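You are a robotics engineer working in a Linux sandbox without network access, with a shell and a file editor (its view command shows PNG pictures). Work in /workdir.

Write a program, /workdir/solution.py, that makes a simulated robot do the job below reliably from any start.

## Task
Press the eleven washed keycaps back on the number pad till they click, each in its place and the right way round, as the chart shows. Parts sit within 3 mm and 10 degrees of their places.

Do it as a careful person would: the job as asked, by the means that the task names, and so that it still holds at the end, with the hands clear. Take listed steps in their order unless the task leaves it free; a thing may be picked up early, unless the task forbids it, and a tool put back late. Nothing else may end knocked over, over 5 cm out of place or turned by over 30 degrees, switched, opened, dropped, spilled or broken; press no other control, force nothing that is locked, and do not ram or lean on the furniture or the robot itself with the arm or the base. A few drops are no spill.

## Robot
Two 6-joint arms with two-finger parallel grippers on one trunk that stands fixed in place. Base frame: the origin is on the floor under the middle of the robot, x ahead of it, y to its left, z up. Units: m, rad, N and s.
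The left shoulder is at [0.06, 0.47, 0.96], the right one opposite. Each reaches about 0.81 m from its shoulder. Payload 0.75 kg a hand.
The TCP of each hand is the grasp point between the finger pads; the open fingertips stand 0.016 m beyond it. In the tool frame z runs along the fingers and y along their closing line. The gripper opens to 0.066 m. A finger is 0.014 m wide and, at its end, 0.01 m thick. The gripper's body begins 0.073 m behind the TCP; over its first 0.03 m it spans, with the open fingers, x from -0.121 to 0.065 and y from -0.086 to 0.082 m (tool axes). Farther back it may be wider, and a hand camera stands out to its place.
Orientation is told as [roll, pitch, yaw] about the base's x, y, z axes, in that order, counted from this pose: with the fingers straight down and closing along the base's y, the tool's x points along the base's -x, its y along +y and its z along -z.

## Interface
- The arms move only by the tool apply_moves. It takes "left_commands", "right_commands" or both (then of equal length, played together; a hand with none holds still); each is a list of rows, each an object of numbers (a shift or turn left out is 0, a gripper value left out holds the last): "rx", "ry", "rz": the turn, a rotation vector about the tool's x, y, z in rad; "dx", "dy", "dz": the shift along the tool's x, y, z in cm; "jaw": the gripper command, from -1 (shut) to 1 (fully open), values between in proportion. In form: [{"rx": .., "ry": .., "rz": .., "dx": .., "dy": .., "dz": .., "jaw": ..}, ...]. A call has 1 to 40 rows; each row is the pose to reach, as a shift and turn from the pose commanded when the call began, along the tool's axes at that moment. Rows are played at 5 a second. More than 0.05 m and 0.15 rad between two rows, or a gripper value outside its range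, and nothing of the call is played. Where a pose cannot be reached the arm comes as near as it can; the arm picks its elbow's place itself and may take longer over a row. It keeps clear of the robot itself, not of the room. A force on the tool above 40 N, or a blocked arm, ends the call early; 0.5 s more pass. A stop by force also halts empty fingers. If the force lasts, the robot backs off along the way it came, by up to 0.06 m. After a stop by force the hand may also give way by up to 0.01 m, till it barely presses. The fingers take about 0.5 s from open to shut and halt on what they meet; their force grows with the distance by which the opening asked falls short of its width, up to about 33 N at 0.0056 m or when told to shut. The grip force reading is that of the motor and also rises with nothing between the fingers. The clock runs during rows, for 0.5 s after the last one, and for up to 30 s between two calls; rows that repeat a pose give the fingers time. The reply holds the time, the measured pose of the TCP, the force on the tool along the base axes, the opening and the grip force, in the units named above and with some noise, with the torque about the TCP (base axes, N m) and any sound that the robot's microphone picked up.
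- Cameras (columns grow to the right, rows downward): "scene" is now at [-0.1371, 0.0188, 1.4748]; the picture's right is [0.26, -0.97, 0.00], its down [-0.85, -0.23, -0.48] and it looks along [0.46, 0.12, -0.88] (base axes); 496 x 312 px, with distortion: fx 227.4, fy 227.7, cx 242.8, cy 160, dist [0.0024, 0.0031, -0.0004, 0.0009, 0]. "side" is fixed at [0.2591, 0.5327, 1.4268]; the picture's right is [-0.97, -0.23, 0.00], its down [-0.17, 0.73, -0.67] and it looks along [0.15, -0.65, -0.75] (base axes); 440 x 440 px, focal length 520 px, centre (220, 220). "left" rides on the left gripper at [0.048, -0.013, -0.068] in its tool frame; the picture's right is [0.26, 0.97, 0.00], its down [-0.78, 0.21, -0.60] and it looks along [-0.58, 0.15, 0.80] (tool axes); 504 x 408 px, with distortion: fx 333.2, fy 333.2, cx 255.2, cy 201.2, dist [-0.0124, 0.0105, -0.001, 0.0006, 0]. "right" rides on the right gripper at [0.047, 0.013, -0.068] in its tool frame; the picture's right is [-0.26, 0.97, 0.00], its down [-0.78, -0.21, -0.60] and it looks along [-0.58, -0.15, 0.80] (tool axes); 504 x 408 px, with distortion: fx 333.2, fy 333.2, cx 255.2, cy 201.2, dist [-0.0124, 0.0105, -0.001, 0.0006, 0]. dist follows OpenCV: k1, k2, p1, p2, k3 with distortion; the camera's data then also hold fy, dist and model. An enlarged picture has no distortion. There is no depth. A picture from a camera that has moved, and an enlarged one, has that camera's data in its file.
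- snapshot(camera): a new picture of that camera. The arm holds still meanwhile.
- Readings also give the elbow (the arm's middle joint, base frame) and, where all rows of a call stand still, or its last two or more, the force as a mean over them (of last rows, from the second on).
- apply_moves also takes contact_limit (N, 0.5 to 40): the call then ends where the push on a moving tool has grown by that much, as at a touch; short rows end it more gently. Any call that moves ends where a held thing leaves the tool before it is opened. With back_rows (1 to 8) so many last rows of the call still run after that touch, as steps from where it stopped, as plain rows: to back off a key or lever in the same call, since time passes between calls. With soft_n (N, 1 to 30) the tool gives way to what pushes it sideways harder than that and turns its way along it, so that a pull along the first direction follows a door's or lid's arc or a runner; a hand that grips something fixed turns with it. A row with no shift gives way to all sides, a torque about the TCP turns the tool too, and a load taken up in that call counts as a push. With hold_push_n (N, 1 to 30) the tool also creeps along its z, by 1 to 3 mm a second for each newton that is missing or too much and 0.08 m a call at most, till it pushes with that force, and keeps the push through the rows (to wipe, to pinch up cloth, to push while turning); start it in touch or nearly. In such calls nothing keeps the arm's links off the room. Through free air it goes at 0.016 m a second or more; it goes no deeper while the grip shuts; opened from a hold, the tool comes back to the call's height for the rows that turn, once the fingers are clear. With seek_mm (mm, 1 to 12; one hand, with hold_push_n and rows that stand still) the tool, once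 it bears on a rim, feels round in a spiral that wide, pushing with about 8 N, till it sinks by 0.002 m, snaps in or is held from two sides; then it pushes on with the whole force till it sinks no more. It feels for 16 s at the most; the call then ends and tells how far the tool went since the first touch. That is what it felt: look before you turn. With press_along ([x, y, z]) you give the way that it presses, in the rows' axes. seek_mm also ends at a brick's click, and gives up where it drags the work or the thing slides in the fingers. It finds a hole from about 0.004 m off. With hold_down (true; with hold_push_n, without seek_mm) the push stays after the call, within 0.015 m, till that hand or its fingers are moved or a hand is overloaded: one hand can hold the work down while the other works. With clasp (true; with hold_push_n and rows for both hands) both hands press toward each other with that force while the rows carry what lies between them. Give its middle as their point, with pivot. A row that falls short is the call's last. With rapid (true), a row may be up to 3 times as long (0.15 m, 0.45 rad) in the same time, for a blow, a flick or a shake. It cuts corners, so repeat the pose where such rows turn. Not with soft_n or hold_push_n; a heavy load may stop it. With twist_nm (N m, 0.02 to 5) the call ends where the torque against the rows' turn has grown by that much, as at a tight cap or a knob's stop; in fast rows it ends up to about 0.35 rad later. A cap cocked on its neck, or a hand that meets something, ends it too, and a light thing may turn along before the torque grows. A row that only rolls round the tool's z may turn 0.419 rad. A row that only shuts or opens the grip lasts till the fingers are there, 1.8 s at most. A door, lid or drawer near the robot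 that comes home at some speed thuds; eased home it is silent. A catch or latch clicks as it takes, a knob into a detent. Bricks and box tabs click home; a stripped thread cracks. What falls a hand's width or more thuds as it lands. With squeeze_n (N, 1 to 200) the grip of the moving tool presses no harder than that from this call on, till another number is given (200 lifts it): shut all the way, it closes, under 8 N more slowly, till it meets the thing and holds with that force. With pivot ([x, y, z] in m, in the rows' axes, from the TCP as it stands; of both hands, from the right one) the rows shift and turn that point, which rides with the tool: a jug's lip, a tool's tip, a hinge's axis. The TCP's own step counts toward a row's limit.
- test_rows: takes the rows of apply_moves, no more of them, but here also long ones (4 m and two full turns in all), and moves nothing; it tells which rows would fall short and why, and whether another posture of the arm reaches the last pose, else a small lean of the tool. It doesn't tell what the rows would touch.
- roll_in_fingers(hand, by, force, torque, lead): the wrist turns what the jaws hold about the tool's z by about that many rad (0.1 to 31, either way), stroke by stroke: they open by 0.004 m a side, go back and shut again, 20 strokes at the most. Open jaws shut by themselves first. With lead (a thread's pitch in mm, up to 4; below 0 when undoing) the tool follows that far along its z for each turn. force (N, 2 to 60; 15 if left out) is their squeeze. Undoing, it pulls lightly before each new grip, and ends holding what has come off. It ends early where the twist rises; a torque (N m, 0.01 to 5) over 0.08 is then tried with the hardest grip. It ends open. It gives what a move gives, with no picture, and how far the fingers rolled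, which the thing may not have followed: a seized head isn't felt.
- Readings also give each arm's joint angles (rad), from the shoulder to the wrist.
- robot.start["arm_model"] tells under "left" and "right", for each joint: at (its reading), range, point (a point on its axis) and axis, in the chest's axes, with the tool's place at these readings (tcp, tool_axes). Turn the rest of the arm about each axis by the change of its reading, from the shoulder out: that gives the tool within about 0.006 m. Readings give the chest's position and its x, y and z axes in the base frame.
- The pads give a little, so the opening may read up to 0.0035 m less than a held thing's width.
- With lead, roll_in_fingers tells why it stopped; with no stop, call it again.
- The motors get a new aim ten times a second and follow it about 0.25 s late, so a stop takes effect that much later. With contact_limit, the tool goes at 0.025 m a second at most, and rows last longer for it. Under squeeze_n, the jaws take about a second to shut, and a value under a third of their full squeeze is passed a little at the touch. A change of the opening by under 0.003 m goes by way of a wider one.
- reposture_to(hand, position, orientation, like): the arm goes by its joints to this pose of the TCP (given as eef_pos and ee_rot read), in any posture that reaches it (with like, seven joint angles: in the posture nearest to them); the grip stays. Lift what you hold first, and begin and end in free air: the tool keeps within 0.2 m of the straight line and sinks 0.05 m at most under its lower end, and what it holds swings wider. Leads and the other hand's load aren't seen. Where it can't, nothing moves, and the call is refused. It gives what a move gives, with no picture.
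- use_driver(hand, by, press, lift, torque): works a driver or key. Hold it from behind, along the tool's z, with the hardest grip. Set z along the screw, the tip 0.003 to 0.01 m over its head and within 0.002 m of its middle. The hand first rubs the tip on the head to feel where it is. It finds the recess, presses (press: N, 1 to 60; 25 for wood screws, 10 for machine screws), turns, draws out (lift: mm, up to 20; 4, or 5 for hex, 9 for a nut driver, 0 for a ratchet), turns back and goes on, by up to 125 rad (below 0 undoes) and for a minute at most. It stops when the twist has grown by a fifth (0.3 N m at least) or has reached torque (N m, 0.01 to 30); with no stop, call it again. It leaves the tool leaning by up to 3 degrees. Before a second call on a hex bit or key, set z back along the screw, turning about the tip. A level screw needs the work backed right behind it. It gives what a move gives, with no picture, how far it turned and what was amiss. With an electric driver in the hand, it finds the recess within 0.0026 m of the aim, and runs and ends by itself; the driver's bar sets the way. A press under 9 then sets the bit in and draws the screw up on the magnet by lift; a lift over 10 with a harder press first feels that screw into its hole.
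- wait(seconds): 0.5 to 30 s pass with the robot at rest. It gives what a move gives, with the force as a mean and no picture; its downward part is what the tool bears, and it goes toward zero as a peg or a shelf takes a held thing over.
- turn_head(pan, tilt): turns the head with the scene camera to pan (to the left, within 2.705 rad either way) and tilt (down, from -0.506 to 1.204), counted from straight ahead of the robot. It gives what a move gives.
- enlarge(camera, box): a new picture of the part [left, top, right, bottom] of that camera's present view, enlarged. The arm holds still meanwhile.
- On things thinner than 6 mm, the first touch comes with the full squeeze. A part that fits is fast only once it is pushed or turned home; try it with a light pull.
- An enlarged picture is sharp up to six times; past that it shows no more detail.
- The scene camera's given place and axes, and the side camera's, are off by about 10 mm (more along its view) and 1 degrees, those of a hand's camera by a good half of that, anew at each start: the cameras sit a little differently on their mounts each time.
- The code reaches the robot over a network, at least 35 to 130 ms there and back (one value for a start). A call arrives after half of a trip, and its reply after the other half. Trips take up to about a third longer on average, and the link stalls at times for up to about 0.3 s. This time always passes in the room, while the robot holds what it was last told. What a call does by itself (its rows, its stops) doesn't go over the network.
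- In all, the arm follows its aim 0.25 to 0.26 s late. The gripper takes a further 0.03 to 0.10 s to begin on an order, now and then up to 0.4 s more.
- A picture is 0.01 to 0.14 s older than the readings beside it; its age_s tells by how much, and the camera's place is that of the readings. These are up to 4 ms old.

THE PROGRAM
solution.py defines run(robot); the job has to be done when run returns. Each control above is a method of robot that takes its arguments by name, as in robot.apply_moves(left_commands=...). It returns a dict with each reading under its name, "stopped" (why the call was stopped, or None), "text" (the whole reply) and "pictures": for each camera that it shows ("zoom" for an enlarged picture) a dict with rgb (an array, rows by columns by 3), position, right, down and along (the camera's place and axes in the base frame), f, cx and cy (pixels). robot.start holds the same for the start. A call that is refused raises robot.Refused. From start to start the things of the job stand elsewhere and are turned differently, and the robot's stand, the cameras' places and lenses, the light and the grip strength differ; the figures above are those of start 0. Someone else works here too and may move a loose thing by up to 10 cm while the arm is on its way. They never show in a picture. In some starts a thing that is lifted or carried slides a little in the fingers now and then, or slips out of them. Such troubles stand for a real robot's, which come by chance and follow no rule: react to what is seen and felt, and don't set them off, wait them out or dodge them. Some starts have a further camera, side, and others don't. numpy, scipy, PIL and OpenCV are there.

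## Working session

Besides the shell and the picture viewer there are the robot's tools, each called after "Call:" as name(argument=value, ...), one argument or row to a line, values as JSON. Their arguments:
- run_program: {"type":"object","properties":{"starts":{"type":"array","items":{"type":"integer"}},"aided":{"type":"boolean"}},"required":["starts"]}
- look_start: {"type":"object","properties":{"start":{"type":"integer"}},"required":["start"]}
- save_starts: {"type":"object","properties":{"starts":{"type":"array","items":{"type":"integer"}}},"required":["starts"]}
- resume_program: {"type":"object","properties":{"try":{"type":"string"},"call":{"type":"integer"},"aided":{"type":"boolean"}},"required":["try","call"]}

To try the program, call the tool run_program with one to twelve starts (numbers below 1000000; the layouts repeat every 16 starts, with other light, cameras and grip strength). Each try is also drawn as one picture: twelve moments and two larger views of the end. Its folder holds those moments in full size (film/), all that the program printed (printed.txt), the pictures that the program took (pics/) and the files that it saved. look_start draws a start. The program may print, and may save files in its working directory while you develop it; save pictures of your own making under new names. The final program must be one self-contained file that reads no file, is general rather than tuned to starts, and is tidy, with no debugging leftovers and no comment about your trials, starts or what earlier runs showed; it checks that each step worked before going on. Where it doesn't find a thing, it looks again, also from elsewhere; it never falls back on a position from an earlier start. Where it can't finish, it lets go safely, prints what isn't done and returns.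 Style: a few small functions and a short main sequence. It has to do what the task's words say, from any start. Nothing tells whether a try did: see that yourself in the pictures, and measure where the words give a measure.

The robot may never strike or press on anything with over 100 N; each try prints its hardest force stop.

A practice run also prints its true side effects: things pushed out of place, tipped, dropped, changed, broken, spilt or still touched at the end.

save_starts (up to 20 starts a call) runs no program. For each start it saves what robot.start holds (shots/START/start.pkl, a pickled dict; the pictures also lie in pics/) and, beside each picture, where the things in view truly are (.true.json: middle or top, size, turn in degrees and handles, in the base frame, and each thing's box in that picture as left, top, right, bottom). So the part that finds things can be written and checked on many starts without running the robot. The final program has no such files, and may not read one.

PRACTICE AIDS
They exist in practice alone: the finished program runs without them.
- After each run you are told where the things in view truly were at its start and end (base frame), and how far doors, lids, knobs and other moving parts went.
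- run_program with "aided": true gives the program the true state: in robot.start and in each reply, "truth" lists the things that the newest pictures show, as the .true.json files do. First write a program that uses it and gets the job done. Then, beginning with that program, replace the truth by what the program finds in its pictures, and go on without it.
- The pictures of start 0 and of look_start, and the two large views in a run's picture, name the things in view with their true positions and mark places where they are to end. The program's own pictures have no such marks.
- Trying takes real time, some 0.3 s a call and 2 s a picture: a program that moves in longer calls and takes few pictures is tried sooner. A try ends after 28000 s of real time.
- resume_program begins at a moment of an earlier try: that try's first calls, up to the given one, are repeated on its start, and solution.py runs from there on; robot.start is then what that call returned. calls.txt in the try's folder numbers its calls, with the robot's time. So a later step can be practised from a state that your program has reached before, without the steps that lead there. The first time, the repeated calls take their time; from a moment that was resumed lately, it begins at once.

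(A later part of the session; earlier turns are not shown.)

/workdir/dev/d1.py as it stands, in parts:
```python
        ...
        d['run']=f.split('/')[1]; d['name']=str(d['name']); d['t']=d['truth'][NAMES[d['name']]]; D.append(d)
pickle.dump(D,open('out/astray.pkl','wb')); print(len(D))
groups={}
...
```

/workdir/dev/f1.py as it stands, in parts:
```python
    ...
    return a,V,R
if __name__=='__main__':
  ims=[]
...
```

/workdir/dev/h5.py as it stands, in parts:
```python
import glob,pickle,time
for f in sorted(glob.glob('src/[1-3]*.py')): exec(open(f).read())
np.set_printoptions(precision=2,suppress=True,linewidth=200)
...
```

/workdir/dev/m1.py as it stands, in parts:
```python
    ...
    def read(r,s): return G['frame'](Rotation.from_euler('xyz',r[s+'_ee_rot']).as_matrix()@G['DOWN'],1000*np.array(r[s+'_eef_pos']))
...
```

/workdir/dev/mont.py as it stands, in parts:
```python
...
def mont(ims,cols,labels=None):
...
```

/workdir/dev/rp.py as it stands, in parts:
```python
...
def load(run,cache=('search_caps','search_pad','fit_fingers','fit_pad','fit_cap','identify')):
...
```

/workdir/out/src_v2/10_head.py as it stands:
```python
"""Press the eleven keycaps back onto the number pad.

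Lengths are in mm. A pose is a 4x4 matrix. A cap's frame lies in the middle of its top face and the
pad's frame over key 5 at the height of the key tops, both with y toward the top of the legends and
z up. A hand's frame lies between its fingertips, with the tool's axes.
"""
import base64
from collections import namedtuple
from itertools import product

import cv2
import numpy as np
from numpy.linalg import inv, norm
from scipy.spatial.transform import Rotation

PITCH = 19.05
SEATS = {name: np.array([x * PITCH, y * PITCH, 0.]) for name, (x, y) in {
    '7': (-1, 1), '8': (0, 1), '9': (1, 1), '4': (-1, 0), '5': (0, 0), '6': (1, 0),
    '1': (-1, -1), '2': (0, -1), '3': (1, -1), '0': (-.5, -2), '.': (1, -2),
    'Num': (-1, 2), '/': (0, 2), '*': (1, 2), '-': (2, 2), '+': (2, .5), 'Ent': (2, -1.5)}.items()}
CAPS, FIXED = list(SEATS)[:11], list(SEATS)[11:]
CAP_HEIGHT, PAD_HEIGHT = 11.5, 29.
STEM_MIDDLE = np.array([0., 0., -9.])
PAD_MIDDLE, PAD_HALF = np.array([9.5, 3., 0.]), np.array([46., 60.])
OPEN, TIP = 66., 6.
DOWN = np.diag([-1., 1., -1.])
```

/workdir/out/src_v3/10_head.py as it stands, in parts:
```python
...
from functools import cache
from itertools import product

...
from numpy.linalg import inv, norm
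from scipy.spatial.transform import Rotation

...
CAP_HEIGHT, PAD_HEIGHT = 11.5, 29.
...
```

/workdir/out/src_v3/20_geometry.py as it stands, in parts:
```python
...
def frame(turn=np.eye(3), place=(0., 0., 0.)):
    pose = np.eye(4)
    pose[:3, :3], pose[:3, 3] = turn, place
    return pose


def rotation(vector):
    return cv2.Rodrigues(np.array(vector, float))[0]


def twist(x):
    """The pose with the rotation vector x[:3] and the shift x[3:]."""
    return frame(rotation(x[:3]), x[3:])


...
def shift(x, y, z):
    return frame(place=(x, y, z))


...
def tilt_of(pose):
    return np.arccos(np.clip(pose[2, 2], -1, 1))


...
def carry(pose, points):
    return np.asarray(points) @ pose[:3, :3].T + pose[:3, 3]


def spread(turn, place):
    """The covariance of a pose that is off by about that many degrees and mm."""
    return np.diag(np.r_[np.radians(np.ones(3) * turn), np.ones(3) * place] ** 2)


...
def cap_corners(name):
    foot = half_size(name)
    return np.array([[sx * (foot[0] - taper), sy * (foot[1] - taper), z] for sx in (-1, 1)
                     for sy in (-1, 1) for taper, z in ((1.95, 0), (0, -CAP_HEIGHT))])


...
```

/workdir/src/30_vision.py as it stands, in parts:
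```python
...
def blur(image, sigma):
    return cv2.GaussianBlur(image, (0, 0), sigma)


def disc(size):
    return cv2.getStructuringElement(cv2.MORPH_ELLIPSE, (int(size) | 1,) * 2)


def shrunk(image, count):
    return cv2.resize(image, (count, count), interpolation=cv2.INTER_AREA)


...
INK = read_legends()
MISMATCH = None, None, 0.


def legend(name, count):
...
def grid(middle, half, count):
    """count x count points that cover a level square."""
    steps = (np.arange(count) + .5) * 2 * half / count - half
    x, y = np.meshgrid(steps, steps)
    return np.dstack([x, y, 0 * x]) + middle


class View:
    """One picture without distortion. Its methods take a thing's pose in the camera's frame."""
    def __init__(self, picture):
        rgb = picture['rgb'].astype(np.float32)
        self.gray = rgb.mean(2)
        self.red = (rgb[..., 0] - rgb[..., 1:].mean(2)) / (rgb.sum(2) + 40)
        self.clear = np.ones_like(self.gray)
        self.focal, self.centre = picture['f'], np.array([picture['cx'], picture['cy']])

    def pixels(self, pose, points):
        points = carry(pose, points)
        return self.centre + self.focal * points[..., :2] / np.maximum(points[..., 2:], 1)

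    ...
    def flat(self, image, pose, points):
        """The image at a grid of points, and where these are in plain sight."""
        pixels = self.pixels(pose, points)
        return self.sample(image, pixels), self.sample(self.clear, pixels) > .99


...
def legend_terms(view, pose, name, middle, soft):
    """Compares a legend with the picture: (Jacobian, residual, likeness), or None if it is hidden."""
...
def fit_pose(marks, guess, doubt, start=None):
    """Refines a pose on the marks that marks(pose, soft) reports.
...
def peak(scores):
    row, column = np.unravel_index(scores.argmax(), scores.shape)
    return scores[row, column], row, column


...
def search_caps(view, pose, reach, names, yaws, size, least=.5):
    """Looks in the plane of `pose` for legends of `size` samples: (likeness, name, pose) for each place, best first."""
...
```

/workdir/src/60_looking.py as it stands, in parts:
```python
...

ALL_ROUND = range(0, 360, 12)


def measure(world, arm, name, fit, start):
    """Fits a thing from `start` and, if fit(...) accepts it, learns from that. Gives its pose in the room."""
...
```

View /workdir/out/m.png

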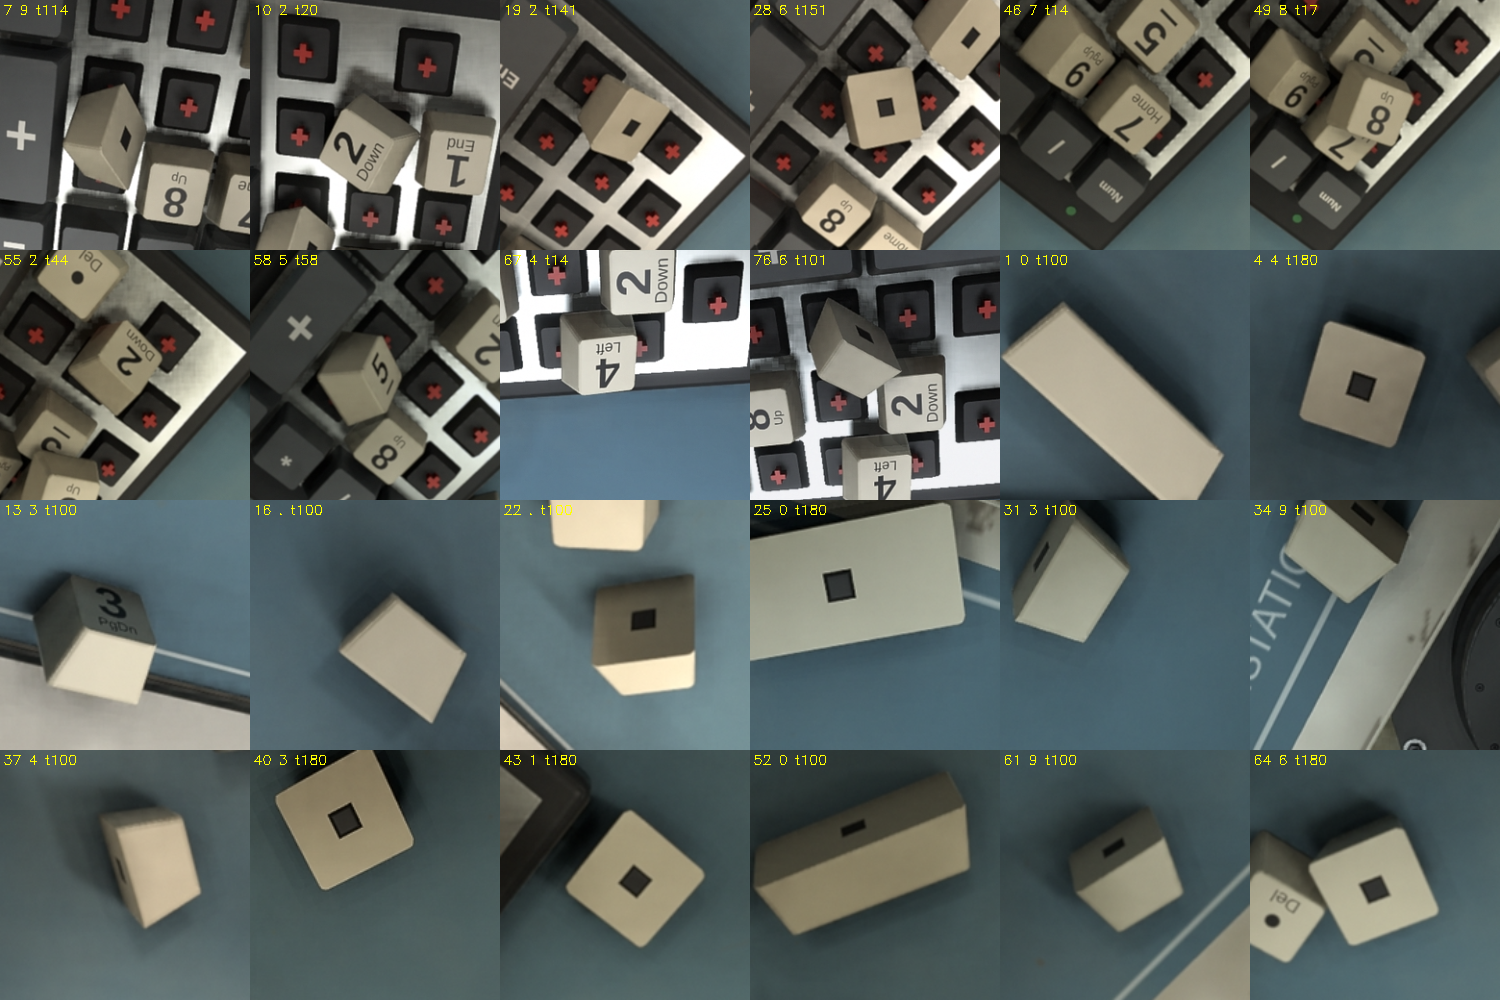

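```bash
cd /workdir && python3 - <<'E'
s=open('src/30_vision.py').read()
s=s.replace("        self.clear = np.ones_like(self.gray)\n","        self.tone = np.log(rgb + 12)\n        self.clear = np.ones_like(self.gray)\n")
open('src/30_vision.py','w').write(s)
E
cat > src/35_shapes.py <<'E'
# ---------------------------------------------------------------- caps that lie askew

FACES = np.array([(0, 4, 6, 2), (1, 3, 7, 5), (0, 2, 3, 1), (4, 5, 7, 6), (0, 1, 5, 4), (2, 6, 7, 3)])
CAP_MIDDLE = np.array([0, 0, -CAP_HEIGHT / 2])
SOCKET = 2.3
Shape = namedtuple('Shape', 'points tangents normals')


def unit(vectors):
    return vectors / norm(vectors, axis=-1, keepdims=True)


def face_normals(name):
    quads = cap_corners(name)[FACES]
    return unit(np.cross(quads[:, 1] - quads[:, 0], quads[:, 3] - quads[:, 0]))


@cache
def edges(name):
    """Points on a cap's edges and round its socket, each with its direction and the normals of two faces."""
    corners, normals = cap_corners(name), face_normals(name)
    socket = np.sign(corners) * (SOCKET, SOCKET, CAP_HEIGHT)
    lines = [(corners[a], corners[b], normals[np.isin(FACES, (a, b)).sum(1) == 2])
             for a, b in combinations(range(8), 2) if a ^ b in (1, 2, 4)]
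    lines += [(socket[a], socket[b], normals[[1, 1]]) for a, b in zip(FACES[1], np.roll(FACES[1], 1))]
    rows = [(a + part * (b - a), unit(b - a), faces) for a, b, faces in lines
            for part in np.linspace(.15, .85, 2 + int(norm(b - a) / 3))]
    return Shape(*map(np.array, zip(*rows)))


@cache
def blanks(name):
    """Points on the plain parts of a cap's faces, with their normals."""
    quads, normals = cap_corners(name)[FACES], face_normals(name)
    rows = [(np.array([(1 - u) * (1 - v), u * (1 - v), u * v, (1 - u) * v]) @ quads[face], 0, normals[[face, face]])
            for face in range(1, 6) for u, v in product(np.linspace(.2, .8, 5), repeat=2)
            if face > 1 or max(abs(u - .5), abs(v - .5)) > .25]
    return Shape(*map(np.array, zip(*rows)))


def facing(shape, toward):
    """Which points of a shape can be seen from these directions."""
    return np.einsum('mfi,...i->...mf', shape.normals, toward).max(-1) > .15


def edge_terms(view, pose, name, soft):
    """Compares a cap's edges with the picture, as legend_terms does."""
    shape, eye = edges(name), inv(pose)[:3, 3]
    seen = facing(shape, unit(eye - CAP_MIDDLE)) & view.flat(view.gray, pose, shape.points[None])[1][0]
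    if seen.sum() < 15:
        return None
    points = shape.points[seen]
    across = unit(np.cross(shape.tangents[seen], eye - points))
    offsets = np.linspace(-1, 1, 31) * (.4 + 2.2 * soft)
    strip = points[:, None] + across[:, None] * offsets[:, None]
    profile = sum(view.flat(view.tone, pose, strip + along * shape.tangents[seen, None])[0] for along in (-.7, 0, .7))
    step = offsets[1] - offsets[0]
    rise = norm(np.gradient(cv2.GaussianBlur(profile / 3, (0, 1), (.1 + .15 * soft) / step), step, axis=1), axis=2)
    rise[:, 1:-1] *= (rise[:, 1:-1] >= rise[:, 2:]) & (rise[:, 1:-1] >= rise[:, :-2])
    support = (rise ** 2 / (rise ** 2 + .12 ** 2) * np.exp(-1.5 * (offsets / offsets[-1]) ** 2))[:, 1:-1]
    residual, support = offsets[1:-1][support.argmax(1)], support.max(1)
    gain = support / (.3 + soft / 2)
    return np.c_[np.cross(points, across), across] * gain[:, None], residual * gain, support.mean()


def roughness(view, pose, name):
    """Which part of a cap's plain faces shows an edge or is dark in the picture."""
    shape = blanks(name)
    points = shape.points[facing(shape, unit(inv(pose)[:3, 3] - CAP_MIDDLE))]
    if not len(points):
        return 0
    steps = np.vstack([np.eye(3), -np.eye(3)]) @ pose[:3, :3] * .6
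    around, clear = view.flat(view.tone, pose, points[:, None] + steps)
    change = norm(np.ptp(around, axis=1), axis=1)
    return np.mean(change ** 2 / (change ** 2 + .2 ** 2) * clear.all(1))


def fit_shape(view, name, guess, doubt, start=None):
    """Refines the pose of a cap that may lie any way up: (pose, covariance, likeness)."""
    pose, doubt, seen = fit_pose(lambda pose, soft: {name: edge_terms(view, pose, name, soft)}, guess, doubt, start)
    return pose, doubt, seen.get(name, 0) - roughness(view, pose, name)


@cache
def postures(name, resting):
    """Turns that cover all the ways in which a cap may lie, or just those on a face other than its foot."""
    step, period = (10, 180) if name == '0' else (15, 90)
    if resting:
        angles = [(way, 99.6, spin) for way in range(0, 360, step) for spin in range(0, period, 90)]
        angles += [(0, 180, spin) for spin in range(0, period, step)]
    else:
        angles = [(way, tilt, spin) for tilt in range(0, 181, 15) for spin in range(0, period, step)
                  for way in np.linspace(0, 360, 1 + int(24 * np.sin(np.radians(tilt))), False)]
    return Rotation.from_euler('ZYZ', angles, degrees=True).as_matrix()


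def search_shapes(view, pose, reach, name, turns, count):
    """Looks for a cap's edges around the middle of a level frame: that many of (likeness, pose), best first."""
    rim, ray = round(1.3 * norm(cap_corners(name)[1])) + 5, unit(inv(pose)[:3, 3])
    size = 2 * (reach + rim) + 1
    patch, clear = view.flat(view.tone, pose, grid(np.zeros(3), size / 2, 3 * size))
    down, along = np.gradient(blur(patch, 1), 1 / 3, axis=(0, 1))
    whole = (down ** 2 + along ** 2).sum(2) + .12 ** 2
    maps = [(((down * np.cos(way) - along * np.sin(way)) ** 2).sum(2) / whole) ** 3 for way in np.arange(8) * np.pi / 8]
    maps = [blur(cv2.dilate(blur(np.float32(image), 1) * clear, disc(3)), 1.5) for image in maps]
    maps = np.array([shrunk(image, size) for image in maps + [.12 ** 2 / whole - 1]])
    windows = sliding_window_view(maps, (2 * reach + 1,) * 2, (1, 2)).reshape(-1, (2 * reach + 1) ** 2)
    project = np.c_[np.eye(2), -ray[:2] / ray[2]] @ turns
    bank = np.zeros((len(turns), 9, 2 * rim + 1, 2 * rim + 1), np.float32)
    for shape in (edges(name), blanks(name)):
        x, y = (project @ (shape.points - CAP_MIDDLE).T).round().clip(-rim, rim).astype(int).transpose(1, 0, 2) + rim
        kind = 8
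        if shape.tangents.any():
            u, v = (project @ shape.tangents.T).transpose(1, 0, 2)
            kind = np.round(np.arctan2(v, u) * 8 / np.pi).astype(int) % 8
        seen = facing(shape, ray @ turns)
        np.add.at(bank, (np.arange(len(turns))[:, None], kind, y, x), seen / (seen.sum(1, keepdims=True) + 8))
    scores = csr_matrix(bank.reshape(len(turns), -1)) @ windows
    found = []
    for _ in range(count):
        score, turn, place = peak(scores)
        y, x = np.array(divmod(place, 2 * reach + 1)) - reach
        found.append((score, pose @ frame(turns[turn], (x, y, 0)) @ shift(*-CAP_MIDDLE)))
        near = norm(np.indices((2 * reach + 1,) * 2).reshape(2, -1).T - reach - (y, x), axis=1) < 5
        scores[np.ix_(np.einsum('tij,ij->t', turns, turns[turn]) > 2.8, near)] = -1
    return found


E
sed -i 's/from itertools import product/from itertools import combinations, product/; s/^from scipy.spatial/from scipy.sparse import csr_matrix\nfrom scipy.spatial/' src/10_head.py
cat > dev/d2.py <<'E'
import pickle,glob,sys,time,numpy as np,cv2
sys.path.insert(0,'dev'); from mont import mont
for f in sorted(glob.glob('src/[1-3]*.py')): exec(open(f).read())
np.set_printoptions(precision=2,suppress=True,linewidth=200)
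D=pickle.load(open('out/astray.pkl','rb'))
def draw(d,view,pose,name,col=(0,0,255),im=None):
    im=d['pic']['rgb'][...,::-1].copy() if im is None else im
    sh=edges(name); seen=facing(sh,unit(inv(pose)[:3,3]-CAP_MIDDLE))
    for p in view.pixels(pose,sh.points[seen]): cv2.circle(im,(int(round(p[0])),int(round(p[1]))),1,col,-1)
    return im
if __name__=='__main__':
  ims=[];labs=[]
  for i in eval(sys.argv[1]):
    d=D[i]; name=d['name']; view=View(d['pic']); view.clear=np.float32(d['clear']); onpad=d['t']['centre'][2]>.755
    point=d['point'].copy(); point[2]=d['bench']+(25 if onpad else 7); t0=time.time()
    found=search_shapes(view,inv(d['camera'])@shift(*point),16,name,postures(name,not onpad),12 if onpad else 5); t1=time.time()
    fits=[(*fit_shape(view,name,p,spread(10,3) if onpad else spread(4,3)),k,s) for k,(s,p) in enumerate(found)]
    fits.sort(key=lambda f:-f[2]); pose,_,like,k,s=fits[0]; W=d['camera']@pose
    print(i,name,'true',d['t']['tilt'],'tilt %.0f'%np.degrees(tilt_of(W)),'like %.2f rough %.2f rank %d coarse %.2f'%(like,roughness(view,pose,name),k,s),(carry(W,CAP_MIDDLE)-d['point']).round(),'%.1f %.1f'%(t1-t0,time.time()-t1))
    im=draw(d,view,pose,name); c=view.pixels(pose,CAP_MIDDLE[None])[0].astype(int).clip(100,[404,308])
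    ims.append(cv2.resize(im[c[1]-100:c[1]+100,c[0]-100:c[0]+100],(250,250))); labs.append('%d %.2f'%(i,like))
  cv2.imwrite('out/m.png',mont(ims[:30],6,labs))
E
python3 dev/d2.py "[i for i,d in enumerate(D) if d['t']['centre'][2]>.755]"
```

```text
6 9 true 114 tilt 115 like 0.72 rough 0.20 rank 9 coarse 0.17 [ 1. -0. -2.] 2.1 0.2
7 9 true 114 tilt 115 like 0.79 rough 0.15 rank 6 coarse 0.19 [ 1.  0. -2.] 0.4 0.1
8 9 true 114 tilt 114 like 0.86 rough 0.08 rank 0 coarse 0.31 [1. 0. 1.] 0.3 0.1
9 2 true 20 tilt 28 like 0.75 rough 0.18 rank 0 coarse 0.27 [-1.  0.  2.] 0.3 0.1
10 2 true 20 tilt 19 like 0.75 rough 0.18 rank 2 coarse 0.21 [-0.  0.  2.] 0.3 0.1
11 2 true 20 tilt 166 like 0.65 rough 0.16 rank 1 coarse 0.27 [1. 3. 2.] 1.4 0.1
18 2 true 141 tilt 173 like 0.76 rough 0.01 rank 6 coarse 0.32 [-0.  4.  2.] 0.3 0.1
19 2 true 141 tilt 145 like 0.82 rough 0.07 rank 2 coarse 0.30 [ 1. -1.  4.] 0.3 0.1
20 2 true 141 tilt 174 like 0.86 rough 0.01 rank 0 coarse 0.64 [2. 5. 5.] 0.3 0.1
27 6 true 151 tilt 154 like 0.92 rough 0.01 rank 0 coarse 0.60 [-0.  0.  4.] 0.3 0.1
28 6 true 151 tilt 158 like 0.89 rough 0.01 rank 0 coarse 0.55 [-1.  1.  2.] 0.8 0.1
29 6 true 151 tilt 159 like 0.61 rough 0.25 rank 1 coarse 0.48 [-0. -0. -1.] 0.4 0.1
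45 7 true 14 tilt 78 like 0.47 rough 0.31 rank 5 coarse 0.20 [ 4.  2. -0.] 0.3 0.2
46 7 true 14 tilt 43 like 0.57 rough 0.18 rank 10 coarse 0.15 [18. 14. -3.] 0.3 0.1
47 7 true 14 tilt 78 like 0.61 rough 0.27 rank 0 coarse 0.32 [-0.  2.  6.] 0.3 0.2
48 8 true 17 tilt 170 like 0.47 rough 0.31 rank 0 coarse 0.34 [  3.  -2. -11.] 1.6 0.1
49 8 true 17 tilt 72 like 0.60 rough 0.20 rank 1 coarse 0.21 [  4.  -1. -13.] 0.4 0.1
50 8 true 17 tilt 7 like 0.64 rough 0.14 rank 10 coarse 0.16 [ 2. -4. -4.] 0.3 0.1
54 2 true 44 tilt 120 like 0.59 rough 0.18 rank 5 coarse 0.24 [ 2. -0.  5.] 0.3 0.1
55 2 true 44 tilt 76 like 0.62 rough 0.13 rank 0 coarse 0.33 [4. 1. 2.] 0.5 0.2
56 2 true 44 tilt 71 like 0.66 rough 0.09 rank 1 coarse 0.31 [ 8. -1.  4.] 1.6 0.2
57 5 true 58 tilt 115 like 0.59 rough 0.15 rank 9 coarse 0.22 [ 2. -1.  2.] 0.4 0.1
58 5 true 58 tilt 70 like 0.63 rough 0.13 rank 6 coarse 0.25 [6. 2. 1.] 0.3 0.1
59 5 true 58 tilt 158 like 0.72 rough 0.13 rank 1 coarse 0.35 [14. 14.  0.] 0.3 0.1
66 4 true 14 tilt 15 like 0.59 rough 0.10 rank 6 coarse 0.19 [12.  9. -0.] 0.3 0.2
67 4 true 14 tilt 65 like 0.52 rough 0.20 rank 1 coarse 0.24 [-15. -11.  -2.] 1.7 0.1
68 4 true 14 tilt 147 like 0.68 rough 0.16 rank 4 coarse 0.23 [ 1. -0. -2.] 0.3 0.1
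75 6 true 101 tilt 101 like 0.90 rough 0.06 rank 0 coarse 0.40 [ 2.  2. -1.] 0.3 0.1
76 6 true 101 tilt 99 like 0.75 rough 0.15 rank 6 coarse 0.17 [ 0. -0. -0.] 0.3 0.1
77 6 true 101 tilt 99 like 0.94 rough 0.01 rank 3 coarse 0.32 [-1.  2. -2.] 0.3 0.1
```

View /workdir/out/m.png

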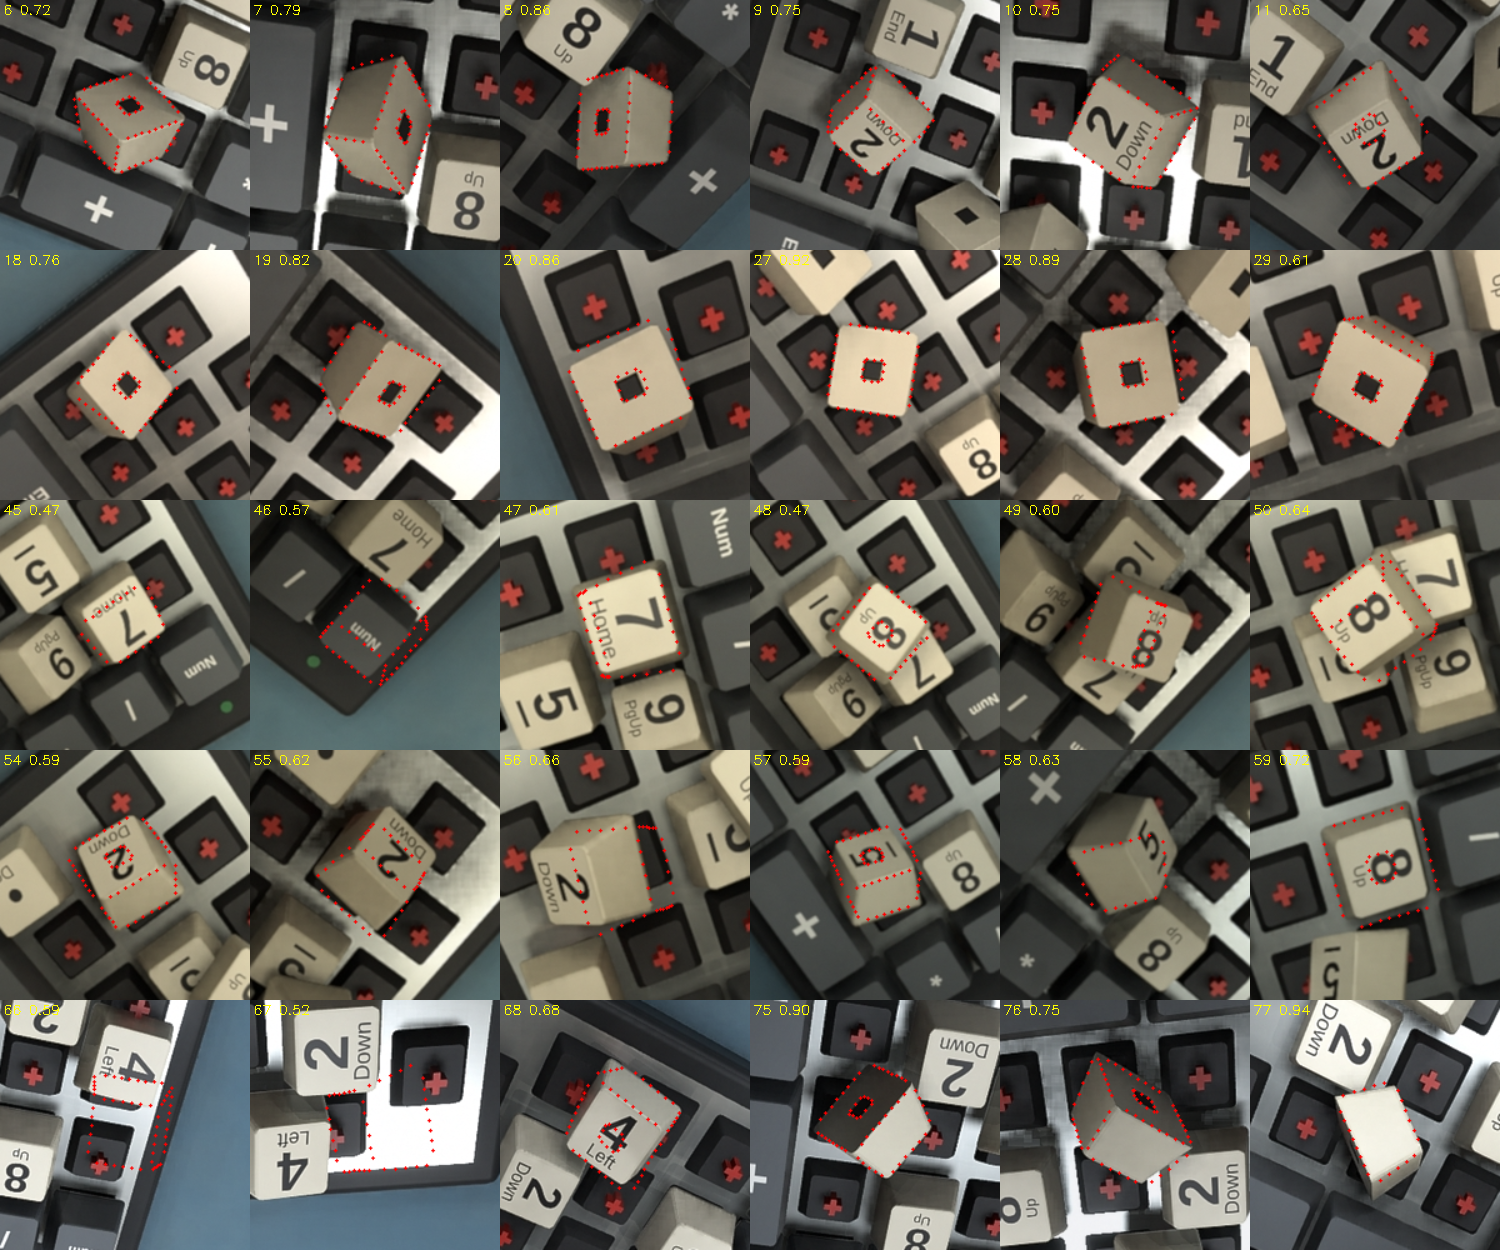

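```bash
cd /workdir && python3 - <<'E'
s=open('src/35_shapes.py').read()
a=s.index("def fit_shape("); b=s.index("@cache\ndef postures")
s=s[:a]+'''def top_in_sight(pose):
    return unit(inv(pose)[:3, 3])[2] > .35


def fit_shape(view, name, guess, doubt, start):
    """Refines the pose of a cap that may lie any way up: (likeness, pose). A legend counts for more than edges."""
    def marks(pose, soft):
        return {'edges': edge_terms(view, pose, name, soft),
                'legend': top_in_sight(start) and legend_terms(view, pose, name, np.zeros(3), soft)}

    pose, _, seen = fit_pose(marks, guess, doubt, start)
    likeness = seen.get('edges', 0) - roughness(view, pose, name)
    if top_in_sight(pose):
        return 5 * (seen.get('legend', 0) - .8) + likeness / 2, pose
    middle, beside = (view.flat(view.gray, pose, grid((x, 0, -CAP_HEIGHT), 1.4, 4))[0].mean() for x in (0, 5.5))
    return likeness - (unit(inv(pose)[:3, 3])[2] < -.3 and middle > .8 * beside), pose


def search_legend(view, pose, reach, name, count):
    """Looks for a legend at any tilt around the middle of a frame: that many of (likeness, pose), best first."""
    ray = unit(inv(pose)[:3, 3])
    square = pose @ frame(rotation(np.cross((0, 0, 1), ray)), 5 * ray)
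    planes = [square @ twist([tilt * np.cos(way), tilt * np.sin(way), 0, 0, 0, 0])
              for tilt, ways in ((0, 1), (.5, 6), (.8, 10), (1.05, 14)) for way in np.linspace(0, 2 * np.pi, ways, False)]
    found = [(score, pose) for plane in planes
             for score, _, pose in search_caps(view, plane, 1.3 * reach, [name], ALL_ROUND, 20, .6)[:2]]
    return sorted(found, key=lambda trial: -trial[0])[:count]


'''+s[b:]
s=s.replace("SOCKET = 2.3","SOCKET = 2.15")
s=s.replace("    project = np.c_","    turns = turns[(ray @ turns)[:, 2] < .45]\n    project = np.c_")
open('src/35_shapes.py','w').write(s)
s=open('dev/d2.py').read()
a=s.index("    found=search"); b=s.index("    im=draw(d")
s=s[:a]+'''    P=inv(d['camera'])@shift(*point)
    found=search_shapes(view,P,16,name,postures(name,not onpad),24 if onpad else 5)+(search_legend(view,P,16,name,12) if onpad else []); t1=time.time()
    fits=[(*fit_shape(view,name,p,spread(12,4) if onpad else spread(4,3),p),k,s) for k,(s,p) in enumerate(found)]
    fits.sort(key=lambda f:-f[0]); fits=[(*fit_shape(view,name,f[1],spread(12,4) if onpad else spread(2,2),f[1]),*f[2:]) for f in fits[:5]]
    fits.sort(key=lambda f:-f[0]); like,pose,k,s=fits[0]; W=d['camera']@pose
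    print(i,name,'true',d['t']['tilt'],'tilt %.0f'%np.degrees(tilt_of(W)),'like %.2f rough %.2f rank %d coarse %.2f'%(like,roughness(view,pose,name),k,s),(carry(W,CAP_MIDDLE)-d['point']).round(),'%.1f %.1f'%(t1-t0,time.time()-t1))
'''+s[b:]
open('dev/d2.py','w').write(s)
E
python3 dev/d2.py "[i for i,d in enumerate(D) if d['t']['centre'][2]>.755]"
```

```text
Traceback (most recent call last):
  File "/workdir/dev/d2.py", line 17, in <module>
    found=search_shapes(view,P,16,name,postures(name,not onpad),24 if onpad else 5)+(search_legend(view,P,16,name,12) if onpad else []); t1=time.time()
                                                                                     ~~~~~~~~~~~~~^^^^^^^^^^^^^^^^^^^
  File "<string>", line 103, in search_legend
NameError: name 'ALL_ROUND' is not defined
```

```bash
cd /workdir && python3 - <<'E'
s=open('src/60_looking.py').read().replace("ALL_ROUND = range(0, 360, 12)\n\n\n",""); open('src/60_looking.py','w').write(s)
s=open('src/30_vision.py').read().replace("MISMATCH = None, None, 0.\n","MISMATCH = None, None, 0.\nALL_ROUND = range(0, 360, 12)\n"); open('src/30_vision.py','w').write(s)
E
python3 dev/d2.py "[i for i,d in enumerate(D) if d['t']['centre'][2]>.755]"
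```

```text
6 9 true 114 tilt 115 like 0.73 rough 0.20 rank 6 coarse 0.17 [ 1. -0. -2.] 1.8 1.2
7 9 true 114 tilt 115 like 0.79 rough 0.15 rank 3 coarse 0.19 [ 1.  0. -2.] 1.0 0.8
8 9 true 114 tilt 114 like 0.87 rough 0.08 rank 21 coarse 0.12 [1. 0. 1.] 2.2 1.0
9 2 true 20 tilt 20 like 1.31 rough 0.15 rank 24 coarse 0.69 [-1.  0.  2.] 0.8 1.2
10 2 true 20 tilt 20 like 1.34 rough 0.18 rank 25 coarse 0.61 [-0.  1.  2.] 1.8 0.5
11 2 true 20 tilt 20 like 1.22 rough 0.41 rank 24 coarse 0.72 [1. 1. 1.] 1.7 1.2
18 2 true 141 tilt 143 like 0.77 rough 0.17 rank 10 coarse 0.26 [0. 0. 4.] 0.8 0.6
19 2 true 141 tilt 145 like 0.84 rough 0.07 rank 2 coarse 0.29 [ 1. -1.  4.] 1.6 0.5
20 2 true 141 tilt 176 like 0.89 rough 0.01 rank 3 coarse 0.43 [2. 3. 1.] 1.6 0.3
27 6 true 151 tilt 152 like 0.95 rough 0.01 rank 1 coarse 0.60 [-0.  0.  5.] 0.7 0.3
28 6 true 151 tilt 161 like 0.85 rough 0.01 rank 8 coarse 0.33 [-2. -0.  8.] 0.8 0.5
29 6 true 151 tilt 146 like 0.79 rough 0.02 rank 15 coarse 0.20 [-1. -1.  6.] 1.9 0.7
45 7 true 14 tilt 7 like 1.02 rough 0.50 rank 34 coarse 0.64 [ 2.  3. -1.] 0.9 1.3
46 7 true 14 tilt 18 like 1.12 rough 0.48 rank 27 coarse 0.65 [0. 0. 3.] 2.0 1.2
47 7 true 14 tilt 32 like 0.95 rough 0.79 rank 24 coarse 0.69 [-1.  1.  6.] 0.7 1.1
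48 8 true 17 tilt 17 like 1.14 rough 0.52 rank 28 coarse 0.74 [1. 0. 2.] 1.8 1.1
49 8 true 17 tilt 18 like 1.31 rough 0.26 rank 31 coarse 0.66 [ 1. -1.  1.] 0.7 1.1
50 8 true 17 tilt 17 like 1.25 rough 0.35 rank 30 coarse 0.75 [ 1. -1. -0.] 1.6 1.1
54 2 true 44 tilt 45 like 1.24 rough 0.30 rank 27 coarse 0.60 [1. 1. 3.] 0.7 0.6
55 2 true 44 tilt 45 like 1.23 rough 0.29 rank 25 coarse 0.63 [ 1. -0.  3.] 1.6 0.7
56 2 true 44 tilt 44 like 1.30 rough 0.20 rank 28 coarse 0.68 [1. 0. 2.] 1.6 1.1
57 5 true 58 tilt 58 like 1.22 rough 0.35 rank 27 coarse 0.72 [ 2. -0.  1.] 0.7 1.1
58 5 true 58 tilt 58 like 1.23 rough 0.19 rank 26 coarse 0.64 [ 2.  0. -2.] 1.8 1.0
59 5 true 58 tilt 59 like 1.18 rough 0.47 rank 24 coarse 0.80 [ 2. -1.  0.] 1.6 1.1
66 4 true 14 tilt 41 like 1.10 rough 0.48 rank 25 coarse 0.68 [ 1. -0.  5.] 1.6 1.1
67 4 true 14 tilt 13 like 1.28 rough 0.29 rank 28 coarse 0.81 [-0. -1. -0.] 1.6 1.3
68 4 true 14 tilt 14 like 1.21 rough 0.45 rank 29 coarse 0.70 [-0. -1.  0.] 1.5 1.1
75 6 true 101 tilt 101 like 0.91 rough 0.06 rank 13 coarse 0.16 [ 1.  1. -0.] 1.6 0.5
76 6 true 101 tilt 100 like 0.82 rough 0.15 rank 5 coarse 0.18 [ 0. -0.  0.] 1.6 0.5
77 6 true 101 tilt 96 like 0.95 rough 0.01 rank 2 coarse 0.32 [-1.  2. -3.] 0.7 0.8
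```

```bash
cd /workdir && grep -B4 -A3 "does not lie" runs/022_start3/printed.txt runs/022_start14/printed.txt | cut -d- -f2- | cut -c1-170; grep -B2 -A3 "not seen between" runs/022_start14/printed.txt | cut -c1-170;  grep -B2 -A3 "left the tool" runs/022_start14/printed.txt runs/022_start3/printed.txt runs/022_start13/printed.txt -h| cut -c1-140 | grep -v "rel pad" | head -24
```

```text
 156 #72 == 1 left cost 0.0 yaw 0 lean 0 roll  at [354. 133.] 
 173 #82   held yaw -0 lean 0 roll 0 xy [-0.2  0. ] low -8.6 w 16.6 n3
 206 #104   let go yaw -1 lean 38 roll -1 xy [-2.4 -0.2] low -23.2 from xyz [-3.   0.2 16. ] rot [-1. -7. -0.] elbow 0.69 n10
 213 #109   lies False ([378.0, 74.0, 746.0], 0, 136.0, 0.751)
runs/022_start3/printed.txt: 213 #109   SETBACK the cap does not lie on its stem
 213 #109 == 2 left cost 0.8 yaw -180 lean -16  at [251. -18.] 
 225 #117   held yaw 180 lean -16 roll -0 xy [-5.1  0.1] low -8.1 w 15.4 n2
 272 #146   let go yaw 179 lean -7 roll 0 xy [-6.1  0.2] low -8.2 from xyz [-0.3 -1.   5.3] rot [0. 0. 0.] elbow 1.23 n16
-
 269 #145 == 9 left cost 5.4 yaw -90 lean 23 ro at [525. 222.] 
 289 #155   held yaw -91 lean 23 roll -1 xy [0.  5.2] low -9.1 w 17.0 n3
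 327 #173   let go yaw -90 lean 23 roll 1 xy [-0.2  5.1] low -8.7 from xyz [ 0.3 -0.3  9.6] rot [ 0.  2. -0.] elbow 1.49 n7
 333 #178   lies False ([435.0, 96.0, 763.0], 48, -86.0, 0.773)
runs/022_start14/printed.txt: 333 #178   SETBACK the cap does not lie on its stem
 333 #178 == 4 left cost 1.3 yaw 90 lean -16 ro at [375. -32.] 
 354 #189   held yaw 90 lean -16 roll -1 xy [0.1 6.8] low -8.6 w 15.8 n4
 359 #191 dropped 4 True False
 118 #51 == 6 left cost 0.0 yaw -180 lean 0 ro at [294.  28.] 
 145 #64   held yaw 180 lean 0 roll 0 xy [-1.   0.1] low -7.6 w 15.9 n5
 149 #66   SETBACK the cap is not seen between the fingers
 160 #70   let go yaw 180 lean 0 roll 0 xy [-1.   0.1] low -7.6 from xyz [ 79.7 -32.9 -15.1] rot [  0.   0. -93.] elbow 0.92 n2
 163 #72 == 6 left cost 0.0 yaw 0 lean 0 roll  at [382.  12.] 
 183 #83   held yaw -0 lean 0 roll -0 xy [ 0.4 -0. ] low -7.6 w 16.0 n4
 163 #72 == 6 left cost 0.0 yaw 0 lean 0 roll  at [382.  12.] 
 183 #83   held yaw -0 lean 0 roll -0 xy [ 0.4 -0. ] low -7.6 w 16.0 n4
 185 #84   SETBACK stopped in row 5 (left hand): the held thing left the tool; the commanded pose is now the measured one
 188 #86 == . left cost 0.0 yaw 0 lean 0 roll  at [469. 253.] 
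 201 #95   held yaw -0 lean -0 roll 2 xy [ 1.2 -0.2] low -8.4 w 16.3 n2
 217 #107   let go yaw -0 lean -0 roll 6 xy [ 1.1 -0.3] low -8.9 from xyz [-0.1 -0.6  6.7] rot [-0. -0.  0.] elbow 1.49 n5
--
 412 #217 == 1 left cost 0.0 yaw 0 lean 0 roll  at [316. 137.] 
 434 #229   held yaw -0 lean 0 roll -0 xy [-0. -0.] low -7.5 w 15.9 n3
 442 #231   SETBACK stopped in row 6 (left hand): the held thing left the tool; the commanded pose is now the measured one
 462 #242 == 7 left cost 1.4 yaw 0 lean -16 rol at [466.  18.] 
 478 #252   held yaw -1 lean -16 roll -0 xy [6.5 0.2] low -8.3 w 16.1 n4
--
 125 #57 == 3 left cost 0.0 yaw 0 lean 0 roll  at [367. 184.] 
 146 #68   held yaw -0 lean 1 roll -0 xy [-0.  0.] low -8.3 w 16.1 n3
 154 #70   SETBACK stopped in row 10 (left hand): the held thing left the tool; the commanded pose is now the measured one
 156 #72 == 1 left cost 0.0 yaw 0 lean 0 roll  at [354. 133.] 
 173 #82   held yaw -0 lean 0 roll 0 xy [-0.2  0. ] low -8.6 w 16.6 n3
 206 #104   let go yaw -1 lean 38 roll -1 xy [-2.4 -0.2] low -23.2 from xyz [-3.   0.2 16. ] rot [-1. -7. -0.] elbow 0.69 n10
--
 246 #131 == 5 left cost 0.0 yaw 90 lean 0 roll at [415. 261.] 
 264 #141   held yaw 90 lean 0 roll 0 xy [ 0.1 -0.3] low -7.4 w 16.0 n3
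 266 #142   SETBACK stopped in row 4 (left hand): the held thing left the tool; the commanded pose is now the measured one
 268 #144 == 2 left cost 0.8 yaw -180 lean -16  at [341. -51.] 
```

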